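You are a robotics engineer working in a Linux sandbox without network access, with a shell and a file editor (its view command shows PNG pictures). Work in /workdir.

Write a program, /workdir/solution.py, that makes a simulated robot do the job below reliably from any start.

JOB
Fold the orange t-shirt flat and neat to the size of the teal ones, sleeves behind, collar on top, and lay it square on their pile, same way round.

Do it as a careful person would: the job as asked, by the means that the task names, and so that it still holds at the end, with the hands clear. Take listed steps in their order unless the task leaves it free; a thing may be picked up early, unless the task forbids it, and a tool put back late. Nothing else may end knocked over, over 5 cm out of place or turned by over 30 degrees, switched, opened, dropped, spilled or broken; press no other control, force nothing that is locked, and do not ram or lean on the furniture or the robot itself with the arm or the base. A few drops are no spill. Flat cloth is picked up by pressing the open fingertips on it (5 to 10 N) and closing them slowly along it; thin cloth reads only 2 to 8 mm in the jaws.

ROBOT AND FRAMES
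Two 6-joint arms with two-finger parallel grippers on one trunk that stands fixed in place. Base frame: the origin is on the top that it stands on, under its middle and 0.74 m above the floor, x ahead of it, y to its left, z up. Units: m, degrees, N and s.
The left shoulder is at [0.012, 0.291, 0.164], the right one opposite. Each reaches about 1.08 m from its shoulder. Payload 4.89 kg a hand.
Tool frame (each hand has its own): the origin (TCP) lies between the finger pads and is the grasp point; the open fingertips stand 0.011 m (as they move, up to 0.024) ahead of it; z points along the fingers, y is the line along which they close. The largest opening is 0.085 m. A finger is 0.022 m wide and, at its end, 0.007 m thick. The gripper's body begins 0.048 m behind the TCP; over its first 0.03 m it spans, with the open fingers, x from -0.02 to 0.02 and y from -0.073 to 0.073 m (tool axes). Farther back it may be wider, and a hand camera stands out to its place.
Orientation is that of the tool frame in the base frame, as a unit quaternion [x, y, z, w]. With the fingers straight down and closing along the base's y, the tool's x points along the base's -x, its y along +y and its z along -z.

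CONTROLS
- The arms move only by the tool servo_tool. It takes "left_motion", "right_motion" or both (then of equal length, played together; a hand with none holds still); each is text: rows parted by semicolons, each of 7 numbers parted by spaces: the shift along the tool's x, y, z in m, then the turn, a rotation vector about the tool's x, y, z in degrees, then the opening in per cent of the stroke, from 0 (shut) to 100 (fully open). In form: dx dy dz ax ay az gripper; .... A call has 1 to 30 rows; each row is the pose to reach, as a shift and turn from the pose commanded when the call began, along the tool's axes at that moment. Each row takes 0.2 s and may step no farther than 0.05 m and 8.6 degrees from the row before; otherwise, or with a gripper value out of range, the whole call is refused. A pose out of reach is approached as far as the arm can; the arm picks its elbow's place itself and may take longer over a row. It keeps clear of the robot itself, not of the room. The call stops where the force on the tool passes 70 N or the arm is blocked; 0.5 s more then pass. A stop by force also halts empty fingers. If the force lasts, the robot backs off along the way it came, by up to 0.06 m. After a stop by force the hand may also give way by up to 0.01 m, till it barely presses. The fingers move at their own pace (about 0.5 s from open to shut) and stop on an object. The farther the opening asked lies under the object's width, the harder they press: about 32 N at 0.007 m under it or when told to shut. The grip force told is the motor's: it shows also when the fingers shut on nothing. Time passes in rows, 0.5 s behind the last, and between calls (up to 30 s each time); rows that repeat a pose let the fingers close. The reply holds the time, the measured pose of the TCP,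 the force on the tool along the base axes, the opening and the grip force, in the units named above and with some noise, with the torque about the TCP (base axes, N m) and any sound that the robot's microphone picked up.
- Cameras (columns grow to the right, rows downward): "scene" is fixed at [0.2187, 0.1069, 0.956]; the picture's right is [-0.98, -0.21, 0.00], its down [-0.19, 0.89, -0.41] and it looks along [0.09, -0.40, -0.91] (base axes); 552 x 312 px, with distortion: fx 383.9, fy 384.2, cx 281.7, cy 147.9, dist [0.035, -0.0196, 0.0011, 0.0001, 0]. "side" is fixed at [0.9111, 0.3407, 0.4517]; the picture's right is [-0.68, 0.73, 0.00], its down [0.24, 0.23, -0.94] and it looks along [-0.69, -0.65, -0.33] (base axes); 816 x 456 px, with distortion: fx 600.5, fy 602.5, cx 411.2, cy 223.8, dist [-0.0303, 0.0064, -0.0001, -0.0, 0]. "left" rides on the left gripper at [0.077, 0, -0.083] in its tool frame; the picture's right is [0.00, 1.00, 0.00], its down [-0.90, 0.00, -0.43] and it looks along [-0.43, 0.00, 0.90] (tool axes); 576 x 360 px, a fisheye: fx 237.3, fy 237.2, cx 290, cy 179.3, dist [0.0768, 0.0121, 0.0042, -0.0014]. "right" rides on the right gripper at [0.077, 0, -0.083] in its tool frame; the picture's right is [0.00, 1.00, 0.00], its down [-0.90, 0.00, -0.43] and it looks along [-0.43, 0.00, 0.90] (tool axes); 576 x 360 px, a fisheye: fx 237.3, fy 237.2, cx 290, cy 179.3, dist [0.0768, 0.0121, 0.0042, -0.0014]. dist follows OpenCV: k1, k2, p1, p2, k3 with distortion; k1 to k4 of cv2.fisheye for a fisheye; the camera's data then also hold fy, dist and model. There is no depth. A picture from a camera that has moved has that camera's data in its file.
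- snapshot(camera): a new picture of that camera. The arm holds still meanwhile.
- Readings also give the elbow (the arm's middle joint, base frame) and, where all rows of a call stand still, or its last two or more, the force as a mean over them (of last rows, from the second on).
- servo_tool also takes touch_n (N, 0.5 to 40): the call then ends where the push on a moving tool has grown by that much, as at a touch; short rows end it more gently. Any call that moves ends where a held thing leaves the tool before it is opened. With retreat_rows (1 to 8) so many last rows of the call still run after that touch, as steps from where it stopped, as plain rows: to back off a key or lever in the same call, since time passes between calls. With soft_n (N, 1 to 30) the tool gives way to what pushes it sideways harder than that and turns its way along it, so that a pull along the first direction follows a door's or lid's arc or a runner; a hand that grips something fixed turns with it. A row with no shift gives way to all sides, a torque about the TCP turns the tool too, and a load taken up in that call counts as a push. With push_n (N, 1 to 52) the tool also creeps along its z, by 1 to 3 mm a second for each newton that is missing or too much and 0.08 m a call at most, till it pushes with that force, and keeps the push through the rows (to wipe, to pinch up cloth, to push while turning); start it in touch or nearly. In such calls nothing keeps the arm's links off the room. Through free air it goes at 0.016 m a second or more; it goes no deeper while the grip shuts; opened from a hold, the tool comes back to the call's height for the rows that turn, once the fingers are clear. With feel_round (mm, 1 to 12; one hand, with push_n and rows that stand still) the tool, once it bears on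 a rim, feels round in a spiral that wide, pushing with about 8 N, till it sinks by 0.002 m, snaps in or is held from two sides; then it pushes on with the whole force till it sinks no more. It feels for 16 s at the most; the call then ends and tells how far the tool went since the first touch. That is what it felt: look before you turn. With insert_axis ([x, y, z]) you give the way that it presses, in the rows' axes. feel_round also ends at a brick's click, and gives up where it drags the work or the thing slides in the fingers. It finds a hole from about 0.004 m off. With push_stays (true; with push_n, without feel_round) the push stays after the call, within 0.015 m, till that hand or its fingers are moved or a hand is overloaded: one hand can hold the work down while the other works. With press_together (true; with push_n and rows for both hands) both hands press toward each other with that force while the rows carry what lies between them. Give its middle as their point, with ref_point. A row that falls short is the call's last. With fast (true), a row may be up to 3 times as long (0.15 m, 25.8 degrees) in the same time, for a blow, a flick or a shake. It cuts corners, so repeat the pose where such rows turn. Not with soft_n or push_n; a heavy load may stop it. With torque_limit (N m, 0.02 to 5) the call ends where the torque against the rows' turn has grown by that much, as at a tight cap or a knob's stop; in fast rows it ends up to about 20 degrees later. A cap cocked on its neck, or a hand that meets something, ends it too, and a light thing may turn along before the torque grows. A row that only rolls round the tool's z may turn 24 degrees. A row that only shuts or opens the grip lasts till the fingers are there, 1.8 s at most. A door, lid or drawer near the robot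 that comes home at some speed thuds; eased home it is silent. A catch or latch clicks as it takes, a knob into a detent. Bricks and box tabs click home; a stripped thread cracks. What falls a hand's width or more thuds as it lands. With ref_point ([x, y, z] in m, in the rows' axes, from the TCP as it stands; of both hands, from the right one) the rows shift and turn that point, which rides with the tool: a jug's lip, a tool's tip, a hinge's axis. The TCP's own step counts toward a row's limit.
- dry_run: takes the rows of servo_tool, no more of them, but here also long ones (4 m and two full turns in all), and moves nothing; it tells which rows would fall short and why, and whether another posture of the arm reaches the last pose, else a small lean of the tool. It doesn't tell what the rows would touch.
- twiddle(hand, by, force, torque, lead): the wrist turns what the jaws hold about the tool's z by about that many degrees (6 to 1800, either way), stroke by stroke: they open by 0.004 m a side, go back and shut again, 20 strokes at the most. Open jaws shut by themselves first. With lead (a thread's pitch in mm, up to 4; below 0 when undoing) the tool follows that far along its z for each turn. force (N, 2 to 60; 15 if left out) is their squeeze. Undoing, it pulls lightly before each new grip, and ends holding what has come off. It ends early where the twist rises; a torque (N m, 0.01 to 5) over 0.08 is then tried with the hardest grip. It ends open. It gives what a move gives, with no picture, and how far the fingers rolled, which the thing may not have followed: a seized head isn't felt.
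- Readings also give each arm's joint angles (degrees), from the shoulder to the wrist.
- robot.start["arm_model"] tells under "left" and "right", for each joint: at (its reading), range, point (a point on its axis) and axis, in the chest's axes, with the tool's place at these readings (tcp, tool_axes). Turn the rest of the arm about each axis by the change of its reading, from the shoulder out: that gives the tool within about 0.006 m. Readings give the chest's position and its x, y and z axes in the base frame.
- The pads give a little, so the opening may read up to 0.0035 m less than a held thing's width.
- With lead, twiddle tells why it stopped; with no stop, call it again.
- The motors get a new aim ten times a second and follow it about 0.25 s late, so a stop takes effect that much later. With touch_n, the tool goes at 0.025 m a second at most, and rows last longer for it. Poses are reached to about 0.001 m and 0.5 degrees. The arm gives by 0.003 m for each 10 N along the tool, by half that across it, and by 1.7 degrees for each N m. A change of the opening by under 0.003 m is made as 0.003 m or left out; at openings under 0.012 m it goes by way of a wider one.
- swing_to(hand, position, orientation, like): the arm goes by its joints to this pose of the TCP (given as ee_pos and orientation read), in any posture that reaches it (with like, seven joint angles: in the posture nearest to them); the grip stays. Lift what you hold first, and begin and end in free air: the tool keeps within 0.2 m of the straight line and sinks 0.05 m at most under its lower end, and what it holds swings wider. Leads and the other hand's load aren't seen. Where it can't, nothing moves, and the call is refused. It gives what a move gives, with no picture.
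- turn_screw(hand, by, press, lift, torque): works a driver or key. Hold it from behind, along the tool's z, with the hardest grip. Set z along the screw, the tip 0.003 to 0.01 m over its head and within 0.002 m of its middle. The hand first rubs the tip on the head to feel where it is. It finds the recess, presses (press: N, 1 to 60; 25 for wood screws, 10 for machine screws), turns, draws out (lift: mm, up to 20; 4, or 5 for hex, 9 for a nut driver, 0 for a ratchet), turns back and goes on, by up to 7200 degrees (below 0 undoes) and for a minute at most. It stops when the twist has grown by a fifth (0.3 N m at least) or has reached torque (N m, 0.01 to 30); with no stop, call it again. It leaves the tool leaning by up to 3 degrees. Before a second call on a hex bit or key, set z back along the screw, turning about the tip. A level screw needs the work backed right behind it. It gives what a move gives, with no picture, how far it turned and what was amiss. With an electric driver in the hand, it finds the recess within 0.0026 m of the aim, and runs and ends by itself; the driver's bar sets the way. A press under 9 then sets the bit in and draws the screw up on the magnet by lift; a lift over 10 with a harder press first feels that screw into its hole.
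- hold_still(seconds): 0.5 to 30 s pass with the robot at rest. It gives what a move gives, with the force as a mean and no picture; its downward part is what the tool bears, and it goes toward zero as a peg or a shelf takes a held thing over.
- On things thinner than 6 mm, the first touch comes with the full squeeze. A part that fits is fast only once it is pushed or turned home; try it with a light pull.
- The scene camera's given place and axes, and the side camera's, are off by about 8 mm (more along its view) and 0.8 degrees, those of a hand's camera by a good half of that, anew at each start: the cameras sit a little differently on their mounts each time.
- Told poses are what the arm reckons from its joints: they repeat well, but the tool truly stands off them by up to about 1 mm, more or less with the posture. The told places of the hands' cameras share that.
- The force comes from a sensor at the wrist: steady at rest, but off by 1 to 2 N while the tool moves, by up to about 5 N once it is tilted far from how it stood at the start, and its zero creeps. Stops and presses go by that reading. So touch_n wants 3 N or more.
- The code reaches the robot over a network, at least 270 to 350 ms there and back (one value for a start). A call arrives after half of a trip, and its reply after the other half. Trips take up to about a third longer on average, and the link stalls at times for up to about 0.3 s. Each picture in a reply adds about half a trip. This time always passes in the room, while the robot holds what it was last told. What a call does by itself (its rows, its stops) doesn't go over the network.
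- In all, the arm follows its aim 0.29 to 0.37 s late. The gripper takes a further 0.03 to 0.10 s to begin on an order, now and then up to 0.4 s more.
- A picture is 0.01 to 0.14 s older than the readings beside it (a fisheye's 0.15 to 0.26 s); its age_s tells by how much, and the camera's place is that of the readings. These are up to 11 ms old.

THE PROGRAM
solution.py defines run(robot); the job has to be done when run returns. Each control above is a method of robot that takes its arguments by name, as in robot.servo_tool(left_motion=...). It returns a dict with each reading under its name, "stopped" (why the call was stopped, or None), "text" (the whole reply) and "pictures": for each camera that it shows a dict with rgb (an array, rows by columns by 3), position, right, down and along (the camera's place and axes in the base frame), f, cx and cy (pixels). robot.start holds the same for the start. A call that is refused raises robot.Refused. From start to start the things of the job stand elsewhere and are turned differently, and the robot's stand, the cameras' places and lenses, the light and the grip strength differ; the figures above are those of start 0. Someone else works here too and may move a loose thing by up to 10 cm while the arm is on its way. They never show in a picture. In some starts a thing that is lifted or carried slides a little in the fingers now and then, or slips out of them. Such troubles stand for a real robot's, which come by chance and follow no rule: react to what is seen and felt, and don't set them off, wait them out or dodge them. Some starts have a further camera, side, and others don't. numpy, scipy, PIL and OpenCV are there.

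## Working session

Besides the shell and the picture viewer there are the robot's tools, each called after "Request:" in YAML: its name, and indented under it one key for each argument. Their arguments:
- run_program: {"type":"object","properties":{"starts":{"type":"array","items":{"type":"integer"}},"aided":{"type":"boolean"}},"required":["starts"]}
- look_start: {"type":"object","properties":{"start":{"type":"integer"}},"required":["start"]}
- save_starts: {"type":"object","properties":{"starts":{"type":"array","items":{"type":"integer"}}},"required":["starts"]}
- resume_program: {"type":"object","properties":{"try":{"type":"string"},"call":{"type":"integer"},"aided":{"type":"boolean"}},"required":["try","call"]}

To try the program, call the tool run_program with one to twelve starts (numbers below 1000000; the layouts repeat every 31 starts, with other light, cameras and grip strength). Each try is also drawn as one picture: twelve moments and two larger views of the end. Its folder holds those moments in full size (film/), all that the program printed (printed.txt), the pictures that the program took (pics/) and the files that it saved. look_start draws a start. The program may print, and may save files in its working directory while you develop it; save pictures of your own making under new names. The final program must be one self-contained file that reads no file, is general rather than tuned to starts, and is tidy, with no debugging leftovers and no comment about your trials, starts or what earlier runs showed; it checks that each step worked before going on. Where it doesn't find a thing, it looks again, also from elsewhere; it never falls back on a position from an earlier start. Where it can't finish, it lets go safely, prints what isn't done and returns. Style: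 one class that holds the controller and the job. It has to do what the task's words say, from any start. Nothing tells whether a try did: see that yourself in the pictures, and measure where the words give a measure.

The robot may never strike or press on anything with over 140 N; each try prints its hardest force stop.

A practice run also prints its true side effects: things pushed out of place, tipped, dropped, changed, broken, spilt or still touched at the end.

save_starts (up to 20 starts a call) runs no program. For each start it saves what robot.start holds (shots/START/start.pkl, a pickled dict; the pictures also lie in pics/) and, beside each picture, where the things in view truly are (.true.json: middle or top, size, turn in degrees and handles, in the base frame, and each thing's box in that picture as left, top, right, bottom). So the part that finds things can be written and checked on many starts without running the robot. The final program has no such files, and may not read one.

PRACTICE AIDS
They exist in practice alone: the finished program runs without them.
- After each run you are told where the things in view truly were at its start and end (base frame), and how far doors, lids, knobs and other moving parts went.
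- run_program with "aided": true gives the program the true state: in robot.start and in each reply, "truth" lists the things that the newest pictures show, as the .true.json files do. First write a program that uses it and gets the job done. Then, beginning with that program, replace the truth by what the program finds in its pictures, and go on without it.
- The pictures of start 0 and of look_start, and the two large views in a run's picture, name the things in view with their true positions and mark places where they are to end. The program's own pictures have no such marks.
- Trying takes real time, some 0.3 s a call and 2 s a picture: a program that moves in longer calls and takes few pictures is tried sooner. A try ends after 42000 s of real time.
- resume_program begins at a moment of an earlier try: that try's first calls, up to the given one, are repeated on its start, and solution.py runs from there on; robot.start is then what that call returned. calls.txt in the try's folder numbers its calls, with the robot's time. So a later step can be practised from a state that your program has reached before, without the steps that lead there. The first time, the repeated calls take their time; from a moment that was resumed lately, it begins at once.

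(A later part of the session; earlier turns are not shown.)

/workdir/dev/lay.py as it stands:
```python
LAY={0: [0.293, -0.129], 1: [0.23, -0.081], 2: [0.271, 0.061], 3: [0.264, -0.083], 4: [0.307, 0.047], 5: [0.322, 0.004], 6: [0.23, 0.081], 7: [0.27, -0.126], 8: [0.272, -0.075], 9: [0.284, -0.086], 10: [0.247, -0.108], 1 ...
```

View /workdir/dev/a.png

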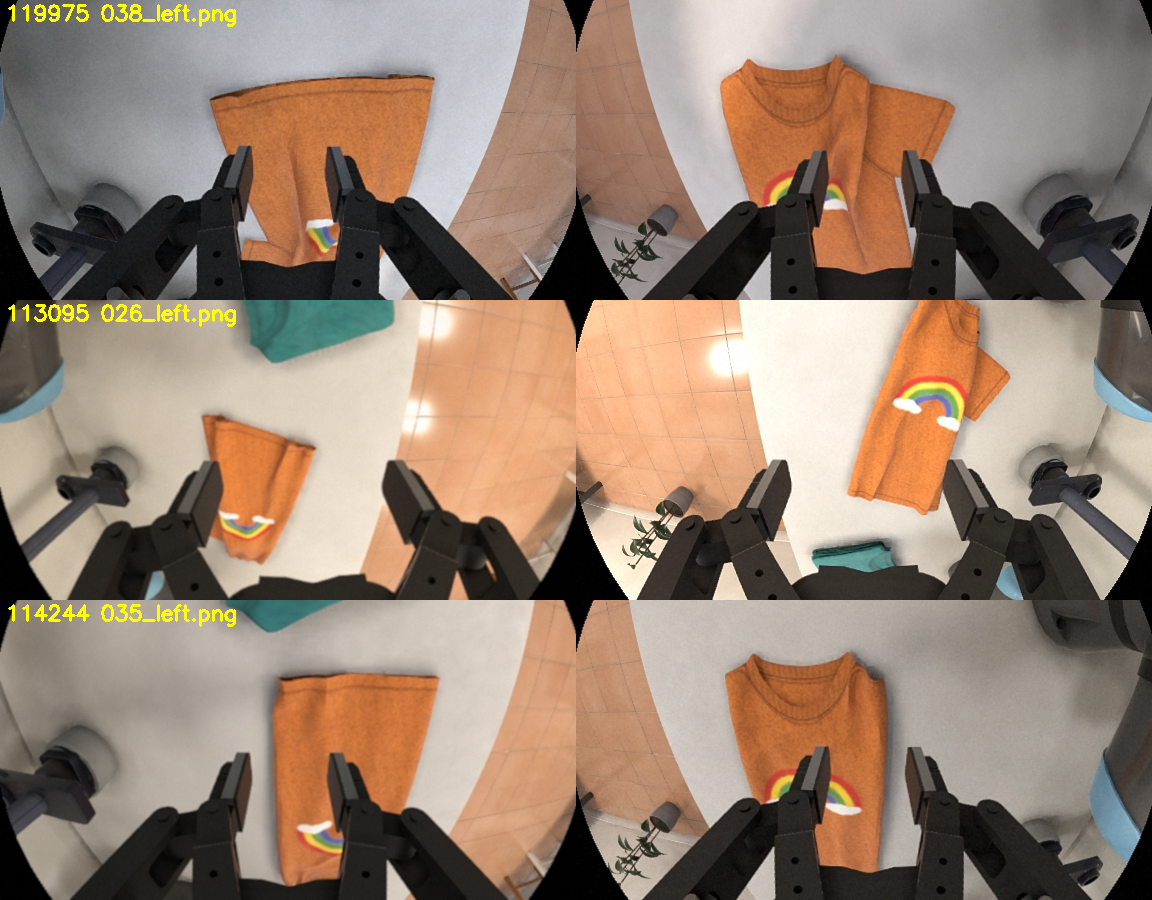

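```bash
cd /workdir && wc -l dev/main.py && cat dev/main.py | sed -n 1,420p
```

```text
838 dev/main.py
"""Folds an open t-shirt and lays it on the pile of folded ones.

The shirt stays face up throughout. Both hands pinch it on a fold line, lift it so that the cloth
beyond the line hangs, and lay it down over that cloth. This tucks first the far side and then the
near side behind. The strip is then lifted across its middle and laid on the pile, hem half below.

A pose of both hands is an array of two rows, left and right: x, y, z, yaw (the side that the camera
is on), tilt (about the tool's x; positive brings the fingers towards the robot), splay (about the
line of the jaws; positive brings the fingers towards the other hand) and opening.

A shape is a dict that places the outline of a shirt: x, y of the top of its collar, the angle in
which the collar points, the height z, a scale, the length that shows, and how far it shows to its
plus (anticlockwise) and minus side at the hem and at the top.
"""
from contextlib import suppress

import cv2
import numpy as np
from scipy.ndimage import binary_fill_holes, label, map_coordinates
from scipy.optimize import least_squares
from scipy.spatial.transform import Rotation
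from scipy.stats import theilslopes

X, Y, UP = np.eye(3)
HANDS = ('left', 'right')
SIDES = np.array([1, -1])
YAW, TILT, SPLAY, OPENING = 3, 4, 5, 6
FINGERS_DOWN = Rotation.from_euler('x', 180, degrees=True)


class ShirtFolder:
    # Half the outline of a t-shirt at scale 1, from the middle of the hem to the back of the neck.
    PATTERN = np.array([(-0.447, 0.0), (-0.447, 0.166), (-0.185, 0.167), (-0.199, 0.203),
                        (-0.109, 0.256), (-0.055, 0.175), (-0.014, 0.075), (0.0, 0.054),
                        (-0.013, 0.022), (-0.015, 0.0)])
    CUTS = ('plus_hem', 'plus_top', 'minus_hem', 'minus_top')
    STAGES = {'open': (), 'plus side folded': CUTS[:2], 'minus side folded': CUTS[2:], 'strip': CUTS}
    CELL = 0.004                # of the plan view of the table
    BEHIND, AHEAD = -0.2, 0.66  # the room that the arms may use
    INSET = 0.02                # of a pinch from the hem or the shoulder
    SIDE_BEND = 0.0015          # cloth that the bend of a side fold takes up
    END_BEND = 0.015            # cloth that the bend across the middle takes up
    GRIP = 0.043                # of each hand from the middle of the strip
    TAUT = 0.003                # by which each hand then draws the strip wider
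    SPLAYS = (-3, 30)           # of the hand whose arm stands near the pile, and of the other
    GATHER = (7, 9)             # more splay of these hands, which keeps the hanging ends from flaring
    ONE_LAYER = 0.0012          # the least that the jaws read on a pinch of one layer
    TWO_LAYERS = 0.005          # and on a pinch of two
    TOLERANCE = 0.025           # of the folded shirt's edges from the pile's
    ATTEMPTS = 8

    def __init__(self, robot):
        self.robot = robot
        self.troubles = (RuntimeError, ValueError, robot.Refused)
        self.reading = robot.start
        chest = np.array(robot.start['chest position'])
        self.bases = [chest + robot.start['arm_model'][hand]['point'][0] for hand in HANDS]
        self.openings = np.array([100.0, 100.0])
        self.way_back = []
        self.ahead = self.AHEAD
        self.mounts = np.zeros((2, 2, 3))
        self.table_edge = np.array([0.0, 0.75])
        self.grid = np.stack(np.meshgrid(np.arange(-0.1, 0.85, self.CELL),
                                         np.arange(-0.8, 0.8, self.CELL), indexing='ij'), axis=-1)
        self.pile = self.shirt = self.stage = None
        self.pile_views, self.shirt_views = [], []

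    # ---------------------------------------------------------------- poses and the arms' room

    @staticmethod
    def heading(degrees):
        return np.array([np.cos(np.radians(degrees)), np.sin(np.radians(degrees)), 0.0])

    @staticmethod
    def wrapped(degrees):
        return (degrees + 180) % 360 - 180

    @staticmethod
    def rotation(hand, poses):
        angles = poses[..., YAW:OPENING] * [1, SIDES[hand], 1]
        return Rotation.from_euler('ZXY', angles, degrees=True) * FINGERS_DOWN

    @staticmethod
    def pose(places, z, yaw=90.0, tilt=0.0, splay=0.0, opening=0.0):
        """Both hands at these places; yaw is that of the left hand, the right one faces it."""
        pose = np.zeros((2, 7))
        pose[:, :2] = np.asarray(places)[:, :2]
        pose[:, 2], pose[:, YAW] = z, (yaw, yaw - 180)
        pose[:, TILT], pose[:, SPLAY], pose[:, OPENING] = tilt, splay, opening
        return pose

    @staticmethod
    def shifted(pose, shift, opening=None):
        pose = pose.copy()
        pose[:, :3] += shift
        if opening is not None:
            pose[:, OPENING] = opening
        return pose

    def now(self):
        rows = []
        for name, side, opening in zip(HANDS, SIDES, self.openings):
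            turn = Rotation.from_quat(self.reading[name + '_orientation']) * FINGERS_DOWN
            yaw, tilt, splay = turn.as_euler('ZXY', degrees=True)
            yaw = 90 * side + self.wrapped(yaw - 90 * side)
            rows.append([*self.reading[name + '_ee_pos'], yaw, side * tilt, splay, opening])
        return np.array(rows)

    def skeleton(self, hand, poses):
        """Spheres that cover an arm at each pose: centres, radii, and how far the arm stretches.

        The first 17 cover the foot and the upper arm, the last 21 the wrist and the gripper.
        """
        sign, base, tcp = -SIDES[hand], self.bases[hand], poses[:, :3]
        x, y, z = np.moveaxis(self.rotation(hand, poses).as_matrix(), 2, 0)
        wrist = tcp - 0.242 * z
        east, north, _ = (wrist - base).T
        pan = np.arctan2(north, east) - sign * np.arcsin(0.127 / np.hypot(east, north).clip(0.13))
        out = np.stack([np.cos(pan), np.sin(pan), 0 * pan], axis=1)
        normal = sign * np.cross(UP, out)
        link = sign * np.cross(z, normal)
        knuckle = wrist - 0.1 * link / np.linalg.norm(link, axis=1, keepdims=True)
        forearm_end = knuckle - 0.127 * normal
        span, rise = ((forearm_end - base) * out).sum(1), forearm_end[:, 2] - base[2]
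        stretch = np.hypot(span, rise)
        bend = (0.425 ** 2 + stretch ** 2 - 0.392 ** 2) / (0.85 * stretch)
        lift = (np.arctan2(rise, span) + np.arccos(bend.clip(-1, 1)))[:, None]
        elbow = base + 0.425 * (np.cos(lift) * out + np.sin(lift) * UP)
        shoulder = base + 0 * tcp
        links = [(shoulder - 0.14 * UP, shoulder - 0.05 * UP, 0.068, 3),
                 (shoulder, shoulder + 0.158 * normal, 0.061, 5),
                 (shoulder + 0.138 * normal, elbow + 0.138 * normal, 0.053, 9),
                 (elbow + 0.02 * normal, elbow + 0.14 * normal, 0.055, 3),
                 (elbow, forearm_end, 0.043, 8),
                 (forearm_end - 0.02 * normal, knuckle, 0.042, 4),
                 (knuckle, wrist, 0.042, 3),
                 (wrist - 0.02 * z, tcp - 0.11 * z, 0.044, 5),
                 (tcp - 0.075 * z - 0.04 * y, tcp - 0.075 * z + 0.04 * y, 0.023, 4),
                 (tcp - 0.05 * z, tcp + 0.014 * z, 0.015, 4),
                 (tcp + 0.077 * x - 0.09 * z, tcp, 0.022, 1)]
        centres = np.concatenate([np.linspace(a, b, n, axis=1) for a, b, _, n in links], axis=1)
        return centres, np.concatenate([[r] * n for _, _, r, n in links]), stretch

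    @staticmethod
    def gap(a, radii_a, b, radii_b):
        squares = ((a * a).sum(-1)[..., :, None] + (b * b).sum(-1)[..., None, :]
                   - 2 * a @ np.swapaxes(b, -1, -2))
        return (np.sqrt(np.abs(squares)) - radii_a[:, None] - radii_b).min(axis=(-1, -2))

    def slack(self, hand, poses, other=None):
        """Room to spare at poses (rows, options, 7), with the other arm at its rows if given."""
        centres, radii, stretch = self.skeleton(hand, poses.reshape(-1, 7))
        centres = centres.reshape(*poses.shape[:2], -1, 3)
        mast = np.linspace((0.0, 0.0, 0.05), (-0.2, 0.0, 0.9), 18)
        room = [0.8 - stretch.reshape(poses.shape[:2]),
                (centres[..., 0] - radii).min(-1) - self.BEHIND,
                self.ahead - (centres[..., 0] + radii).max(-1),
                self.gap(centres[..., :17, :], radii[:17], centres[..., -21:, :], radii[-21:]) - 0.05,
                self.gap(centres, radii, mast, np.full(len(mast), 0.025)) - 0.025]
        if other is not None:
            room.append(self.gap(centres, radii, self.skeleton(1 - hand, other)[0][:, None], radii) - 0.036)
        return np.min(room, axis=0)

    def least_slack(self, rows):
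        return min(self.slack(hand, rows[:, hand, None], rows[:, 1 - hand]).min() for hand in (0, 1))

    def lean_clear(self, rows, paired, end_level):
        """The rows with the hands leaning, smoothly and as little as keeps the arms clear.

        Paired hands hold the same cloth close together, so they keep their splay and tilt alike.
        """
        if self.least_slack(rows) >= 0:
            return rows
        leans = np.stack(np.meshgrid(np.arange(-70, 75, 5), np.arange(-20, 28, 4)), -1).reshape(-1, 2)
        cost = np.abs(leans) @ [1, 5 if paired else 1]
        jerk = 0.1 * ((leans[:, None] - leans) ** 2).sum(-1)
        planned = rows.copy()
        for hand, mind_other in ((0, False), (1, False), (0, True), (1, True), (0, True)):
            options = np.repeat(rows[:, hand, None], len(leans), axis=1)
            options[..., TILT:OPENING] += leans
            slack = self.slack(hand, options, planned[:, 1 - hand] if mind_other else None)
            costs = cost + 2e4 * (-slack).clip(0) + 1e6 * (np.abs(options[..., TILT]) > 56)
            if paired and mind_other:
                strain = np.abs(planned[:, :, TILT] - rows[:, :, TILT])
                follows = strain[:, 1 - hand] >= strain[:, hand]
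                costs += 8 * follows[:, None] * np.abs(options[..., TILT] - planned[:, 1 - hand, None, TILT])
            if end_level:
                costs[-1] += 1e6 * (leans[:, 0] != 0)
            totals = [costs[0] + jerk[cost.argmin()]]
            for row in costs[1:]:
                totals.append(row + (totals[-1] + jerk).min(axis=1))
            choice = totals[-1].argmin()
            for row in reversed(range(len(rows))):
                planned[row, hand] = options[row, choice]
                choice = (totals[row - 1] + jerk[choice]).argmin()
        return planned

    # ---------------------------------------------------------------- motion

    def subdivide(self, waypoints, step):
        rows, last = [], self.now()
        for pose in waypoints:
            change = pose - last
            count = max(np.linalg.norm(change[:, :3], axis=1).max() / step,
                        np.linalg.norm(change[:, YAW:OPENING], axis=1).max() / 7, 1)
            rows.extend(np.linspace(last, pose, int(np.ceil(count - 1e-6)) + 1)[1:])
            last = pose
        return np.array(rows)

    def plan(self, *waypoints, step=0.045, paired=False, end_level=False):
        rows = self.lean_clear(self.subdivide(waypoints, step), paired, end_level)
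        rows = self.subdivide(rows, step)
        if self.least_slack(rows) < min(-0.012, self.least_slack(self.now()[None]) - 0.002):
            raise RuntimeError('the arms have no room for the next move')
        return rows

    def servo(self, rows, **options):
        start = self.now()
        for hand, name in enumerate(HANDS):
            back = self.rotation(hand, start[hand]).inv()
            table = np.column_stack([back.apply(rows[:, hand, :3] - start[hand, :3]),
                                     (back * self.rotation(hand, rows[:, hand])).as_rotvec(degrees=True),
                                     rows[:, hand, OPENING].clip(0, 100)])
            options[name + '_motion'] = '; '.join(' '.join(f'{v:.5f}' for v in row) for row in table)
        self.reading = self.robot.servo_tool(**options)
        self.openings = rows[-1, :, OPENING]

    def check_free(self):
        if self.reading['stopped']:
            raise RuntimeError(self.reading['stopped'])

    def play(self, rows):
        """Goes through the rows, and on with the next one where a row falls a little short."""
        while len(rows):
            self.servo(rows[:30])
            misses = np.linalg.norm(rows[:30, :, :3] - self.now()[:, :3], axis=-1).max(axis=1)
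            reached = np.flatnonzero(misses < misses.min() + 0.002)[-1]
            if self.way_back:
                self.way_back = [*rows[reached::-1], *self.way_back]
            self.check_free()
            if misses[reached] > 0.025:
                raise RuntimeError('a hand did not get to its place')
            rows = self.subdivide(rows[reached + 1:], 0.048)

    def move(self, *waypoints, **options):
        self.play(self.plan(*waypoints, **options))

    # ---------------------------------------------------------------- seeing

    def project(self, view, points):
        """Column, row and distance of base-frame points in a hand camera's fisheye picture."""
        shift, turn = self.mounts[view['hand']]
        rays = (points - view['position']) @ view['axes'].T - shift
        x, y, z = np.moveaxis(rays + np.cross(rays, turn), -1, 0)
        across = np.hypot(x, y) + 1e-9
        angle = np.arctan2(across, z).clip(0, 1.7)
        scale = angle * np.polyval([*view['dist'][::-1], 1], angle ** 2) / across
        return view['cx'] + view['f'] * x * scale, view['cy'] + view['fy'] * y * scale, np.hypot(across, z)

    def sample(self, view, layer, points):
        column, row, _ = self.project(view, points)
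        return map_coordinates(view[layer], [row, column], order=1, mode='constant')

    def unhidden(self, view):
        """Which pixels show the room rather than the robot or the rim of the lens."""
        pose = self.now()
        spheres = []
        for arm in (0, 1):
            centres, radii, _ = self.skeleton(arm, pose[arm, None])
            count = -9 if arm == view['hand'] else None
            spheres.extend(zip(centres[0, :count], radii[:count] + 0.012))
            jaw = self.reading[HANDS[arm] + '_grip_width'] / 2
            finger = np.linspace((0, jaw + 0.003, 0.01, 0.016), (0, jaw + 0.012, -0.06, 0.02), 8)
            body = np.linspace((0, -0.05, -0.065, 0.024), (0, 0.05, -0.065, 0.024), 6)
            for *place, radius in np.vstack([finger, finger * [1, -1, 1, 1], body]):
                spheres.append((pose[arm, :3] + self.rotation(arm, pose[arm]).apply(place), radius))
        seen = np.zeros(view['rgb'].shape[:2], np.uint8)
        cv2.circle(seen, (int(view['cx']), int(view['cy'])), int(1.18 * view['f']), 1, -1)
        for centre, radius in spheres:
            column, row, distance = self.project(view, centre)
            if distance > radius and (centre - view['position']) @ view['axes'][2] > 0:
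                size = 1.1 * view['f'] * np.arcsin(radius / distance)
                cv2.circle(seen, (int(column), int(row)), int(size), 0, -1)
        return seen > 0

    def digest(self, picture, hand):
        """A picture with its layers: what is seen, the colour masks, and distances to their edges."""
        view = dict(picture, hand=hand, position=np.array(picture['position']),
                    axes=np.array([picture[axis] for axis in ('right', 'down', 'along')]))
        seen = self.unhidden(view)
        rgb = cv2.GaussianBlur(picture['rgb'].astype(np.float32), (0, 0), 0.8) + 2
        bright = rgb.sum(-1)
        grey = seen & (np.ptp(rgb, axis=-1) < 0.1 * bright) & (bright > np.percentile(bright[seen], 30))
        if grey.any():
            white = np.median(rgb[grey], axis=0)
            rgb *= white.mean() / white
        red, green, blue = np.moveaxis(rgb / rgb.sum(-1, keepdims=True), -1, 0)
        warm = np.minimum(red - blue, 3 * (red - green))
        view['seen'] = seen.astype(np.float32)
        view['warm'] = (warm > 0.09).astype(np.float32)
        for colour, mask in (('orange', warm > 0.17), ('teal', green - red - (blue - green).clip(0) > 0.09)):
            mask = cv2.morphologyEx(mask.astype(np.uint8), cv2.MORPH_OPEN, np.ones((3, 3), np.uint8))
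            mask = binary_fill_holes(mask).astype(np.uint8)
            view[colour] = mask.astype(np.float32)
            outside, inside = (cv2.distanceTransform(m, cv2.DIST_L2, 5) for m in (1 - mask, mask))
            view[colour + '_edge'] = cv2.GaussianBlur(outside - inside, (0, 0), 1).clip(-40, 40)
        view['orange_seen'] = view['seen']
        view['teal_seen'] = view['seen'] * (1 - cv2.dilate(view['orange'], np.ones((5, 5), np.uint8)))
        return view

    def look(self):
        return [self.digest(self.robot.snapshot(camera=name)['pictures'][name], hand)
                for hand, name in enumerate(HANDS)]

    def plan_view(self, views, layer, z):
        """A layer of the views as seen from above, from 0 to 1, and which cells are known."""
        points = np.dstack([self.grid, np.full(self.grid.shape[:2], z)])
        total, weights = np.zeros((2, *points.shape[:2]))
        for view in views:
            seen = self.sample(view, layer + '_seen' if layer + '_seen' in view else 'seen', points) > 0.99
            weight = seen / np.linalg.norm(points - view['position'], axis=-1) ** 6
            total += weight * self.sample(view, layer, points)
            weights += weight
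        return total / (weights + 1e-9), weights > 0

    def on_table(self):
        x, y = np.moveaxis(self.grid, -1, 0)
        return (x > 0) & (x < np.polyval(self.table_edge, y) - 0.005)

    def find_table_edge(self, views):
        """Where floor shows beyond the table, notes the edge and that no wall stands there."""
        warm, known = self.plan_view(views, 'warm', 0.0)
        x, y = np.moveaxis(self.grid, -1, 0)
        beyond = known & (x > 0.72) & (np.abs(y) < 0.35)
        if not beyond.any() or warm[beyond].mean() < 0.4:
            return
        table = known & ~binary_fill_holes(warm > 0.5) & (x < 0.72) & (np.abs(y) < 0.4)
        columns = table.any(axis=0)
        self.table_edge = np.array(theilslopes((x * table).max(axis=0)[columns], y[0, columns])[:2])
        self.ahead = np.inf

    def place(self, shape, along, across):
        """Base-frame points, given along the shape from its collar and across from its middle."""
        return (np.array([shape['x'], shape['y'], shape['z']])
                + np.multiply.outer(along, self.heading(shape['angle']))
                + np.multiply.outer(across, self.heading(shape['angle'] + 90)))

    @staticmethod
    def extent(shape, along):
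        """How far the shape shows to its plus and to its minus side at that distance from the collar."""
        share = -along / shape['length']
        return [shape[side + '_top'] + share * (shape[side + '_hem'] - shape[side + '_top'])
                for side in ('plus', 'minus')]

    def outline(self, shape):
        corners = np.vstack([self.PATTERN, self.PATTERN[-2::-1] * [1, -1]])
        run = np.r_[0, np.cumsum(np.linalg.norm(np.diff(corners, axis=0), axis=1))]
        steps = np.linspace(0, run[-1], 240, endpoint=False)
        along, across = (shape['scale'] * np.interp(steps, run, values) for values in corners.T)
        along = along.clip(-shape['length'])
        plus, minus = self.extent(shape, along)
        return self.place(shape, along, across.clip(-minus, plus))

    def silhouette(self, shape):
        cells = (self.outline(shape)[:, :2] - self.grid[0, 0]) / self.CELL
        mask = np.zeros(self.grid.shape[:2], np.uint8)
        return cv2.fillPoly(mask, [np.int32(cells[:, ::-1] * 16)], 1, shift=4)

    def search(self, shape, colour, known, angles):
        """The shape put where it best covers the colour and has none of it round about."""
        picture = np.float32((colour - 0.5) * known)
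        middle = np.array(picture.shape) // 2
        x, y = self.grid[tuple(middle)]
        best = (-np.inf, shape)
        for angle in angles:
            inside = self.silhouette(dict(shape, x=x, y=y, angle=angle))
            left, top, width, height = cv2.boundingRect(inside)
            kernel = 2 * np.float32(inside) - cv2.dilate(inside, np.ones((13, 13), np.uint8))
            top, left = max(top - 6, 0), left - 6
            kernel = kernel[top:top + height + 12, left:left + width + 12]
            pad = max(kernel.shape)
            scores = cv2.matchTemplate(np.pad(picture, pad), kernel, cv2.TM_CCORR)
            cell = np.unravel_index(scores.argmax(), scores.shape)
            dx, dy = (np.array(cell) - pad - (top, left)) * self.CELL
            if scores[cell] > best[0]:
                best = (scores[cell], dict(shape, x=x + dx, y=y + dy, angle=angle))
        return best[1]

    def fit(self, shape, free, views, colour, calibrate=False):
        """The shape with its free values set so that its outline lies on the colour's edges.

        Near views count most, and an edge that shows the side of the pile is left out. To calibrate
        is to fit also how far each camera sits off its told place.
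        """
        spread = [{'x': 0.1, 'y': 0.1, 'z': 0.002, 'angle': 20, 'scale': 0.1}.get(name, 0.03) for name in free]
        usual = [shape[name] for name in free]
        if calibrate:
            spread, usual = spread + [0.003, 0.003, 0.005, 0.005, 0.005, 0.005] * 2, usual + [0] * 12

        def adopt(steps):
            values = usual + (steps - 1) * spread
            if calibrate:
                self.mounts = values[len(free):].reshape(2, 2, 3)
            return dict(shape, **dict(zip(free, values)))

        def misfit(steps, weights):
            points = self.outline(adopt(steps))
            offsets = [weight * self.sample(view, colour + '_edge', points)
                       for view, weight in zip(views, weights)]
            return np.r_[np.arcsinh(np.concatenate(offsets)) / 2, steps - 1]

        steps = np.ones(len(spread))
        for _ in range(2):
            points, weights = self.outline(adopt(steps)), []
            outward = np.cross(UP, np.roll(points, -1, axis=0) - np.roll(points, 1, axis=0))
            for view in views:
                rays = points - view['position']
                usable = self.sample(view, colour + '_seen', points) > 0.99
                if colour == 'teal':
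                    usable &= (rays * outward).sum(axis=1) > 0
```

```bash
cd /workdir && cat dev/x4.py; cat dev/bx.py; cat dev/var.py; cat dev/build.py; cat dev/harness.py; ls dev; ls
```

```text
def run(robot):
    s=Exp(robot); held=s.now(); far=X; width=0.189; leaning=held.copy(); leaning[:,TILT]=(-45,-20)
    w=lambda t:s.say(t,s.reading['t'],[s.reading[h+'_grip_width'] for h in HANDS],[s.reading[h+'_grasp_force'] for h in HANDS],np.round(s.now()[:,:3],3).tolist(),[s.reading[h+'_ft_force'] for h in HANDS],s.reading['stopped'])
    w('start')
    s.servo(np.array([held]*3)); w('wait')
    s.servo(np.array([s.shifted(held,0.003*UP)]*3)); w('3mm')
    s.servo(np.array([s.shifted(held,0.008*UP)]*3)); w('8mm')
    top=(width-0.018)*UP
    W=[s.shifted(held,0.01*far+0.04*UP),s.shifted((held+leaning)/2,0.05*far+0.11*UP),s.shifted(leaning,0.11*far+top-0.012*UP),s.shifted(leaning,width*far+top)]
    rows=s.plan(*W,step=0.03)
    for k in range(0,len(rows),4):
        s.servo(rows[k:k+4]); w(k)
import sys
s=open('dev/main.py').read(); s=s[:s.index('def run(robot)')]
open('solution.py','w').write(s+open('dev/exp_base.py').read()+open(sys.argv[1]).read())
VAR={1:dict(FAIL=1),3:dict(FAIL=3),13:dict(FAIL=6),12:dict(FAIL=7),7:dict(FAIL=2),9:dict(FAIL=4)}
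import sys
s=open('dev/main.py').read(); s=s[:s.index('def run(robot)')]
open('solution.py','w').write(s+open('dev/lay.py').read()+'\n'+open('dev/var.py').read()+open('dev/harness.py').read())

import traceback
class Dev(ShirtFolder):
    def __init__(s,robot):
        super().__init__(robot); s.f=open('log.txt','w'); s.T={}; s.merge(robot.start); s.key=None
        if s.T:
            c0=np.array(s.T['orange']['centre'][:2]); s.key=min(LAY,key=lambda k:np.linalg.norm(c0-LAY[k])); V=VAR.get(s.key,{}); s.__dict__.update(V); s.say('variant',s.key,V)
    def say(s,*a): print(*a,file=s.f,flush=True)
    def merge(s,r):
        for t in r.get('truth') or []:
            k='orange' if 'orange' in t['name'] else 'teal' if 'teal' in t['name'] and t['centre'][2]>0.02 else None
            if k: s.T[k]=t
    def look(s):
        R=[s.robot.snapshot(camera=h) for h in HANDS]
        for r in R: s.merge(r)
        s.say('LOOK')
        return [s.digest(r['pictures'][h],i) for i,(r,h) in enumerate(zip(R,HANDS))]
    def servo(s,rows,**o):
        try: super().servo(rows,**o)
        finally:
            r=s.reading; s.say('  t%.1f'%r['t'],[q.name for q in traceback.extract_stack() if q.name not in ('servo','play','move')][-1],np.round(s.now()[:,:6],3).tolist(),'w',[r[h+'_grip_width'] for h in HANDS],'F',[r[h+'_ft_force'] for h in HANDS])
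    def track(s,shape,free,views,colour,any_way):
        m=super().track(shape,free,views,colour,any_way); s.say('   match',colour,len(free),'%.3f'%m[0]); return m
    def find_shirt(s,views,stage):
        ok=super().find_shirt(views,stage)
        if ok: s.say('SHIRT',stage,{k:round(float(v),3) for k,v in s.shirt.items()},'neck',np.round(s.place(s.shirt,-0.014,0.)[:2],3)); s.say('TRUE',s.T.get('orange'))
        return ok
    def study_pile(s):
        super().study_pile(); P=s.pile; s.say('PILEFIT',np.round(s.place(P,-P['length']/2,0.),3),'%.1f w%.3f l%.3f'%(s.wrapped(P['angle']),2*P['plus_top'],P['length']),s.T.get('teal'))
    def result(s):
        s.look()
        if 'teal' in s.T:
            t=s.T['teal']; pc=np.array(t['centre']); pu=s.heading(t['yaw']+90); T=s.T['orange']; pv=np.cross(UP,pu)
            rel=lambda q:[round(float((np.array(q)-pc)@k),3) for k in (pu,pv)]
            s.say('RESULT',s.key,'top',T['top_z'],'cor',sorted(rel(q) for q in T['corners']),'neck',rel(T['neck']),'own',[rel(q) for q in T['own_corners']]); s.say('LAST',T)
        else: pc=s.place(s.pile,-s.pile['length']/2,0.); pu=s.heading(s.pile['angle'])
        s.say('PILE',*pc[:2],*pu[:2])
    def plan_laying(s):
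        r=super().plan_laying(); s.say('CHOSEN',int(r[0,0,4]),int(r[-1,0,4])); return r
    FAIL=0; holds=0
    def check_hold(s,*a):
        s.holds+=1
        if s.holds==s.FAIL: raise RuntimeError('pretended weak hold')
        super().check_hold(*a)
    def side(s):
        if 'side' in s.robot.start['pictures']: s.merge(s.robot.snapshot(camera='side'))
    def let_go(s):
        s.say('TROUBLE',traceback.format_exc()); super().let_go()
    def packet_overhang(s):
        o=super().packet_overhang(); s.say('OVERHANG',np.round(1000*o)); return o
def run(robot):
    d=Dev(robot)
    try: d.do_job(); d.side(); d.result()
    except Exception as e: d.say(traceback.format_exc()); print('FAILED',repr(e)[:150]); d.look()
a.png
b.png
build.py
bx.py
cam.py
chk.py
crop.py
e1.py
e2.py
e3.py
e4.py
e5.py
e6.py
e7.py
e8.py
elb.py
exp_base.py
fin.py
folds.py
harness.py
hub.py
hv.py
k2.py
kin.py
lay.py
lib.py
lib2.py
lib3.py
m.py
m_left.png
m_scene.png
m_side.png
main.py
main_v13.py
main_v16.py
main_v18.py
main_v24.py
meas.py
mock.py
mock2.py
orth.py
piles.py
rev.py
rnd.py
sheet.py
sidef.py
st.py
strip.py
t1.py
t2.py
var.py
w.py
w2.py
w3.py
x1.py
x2.py
x3.py
x4.py
dev
pics
runs
shots
solution.py
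start0
```

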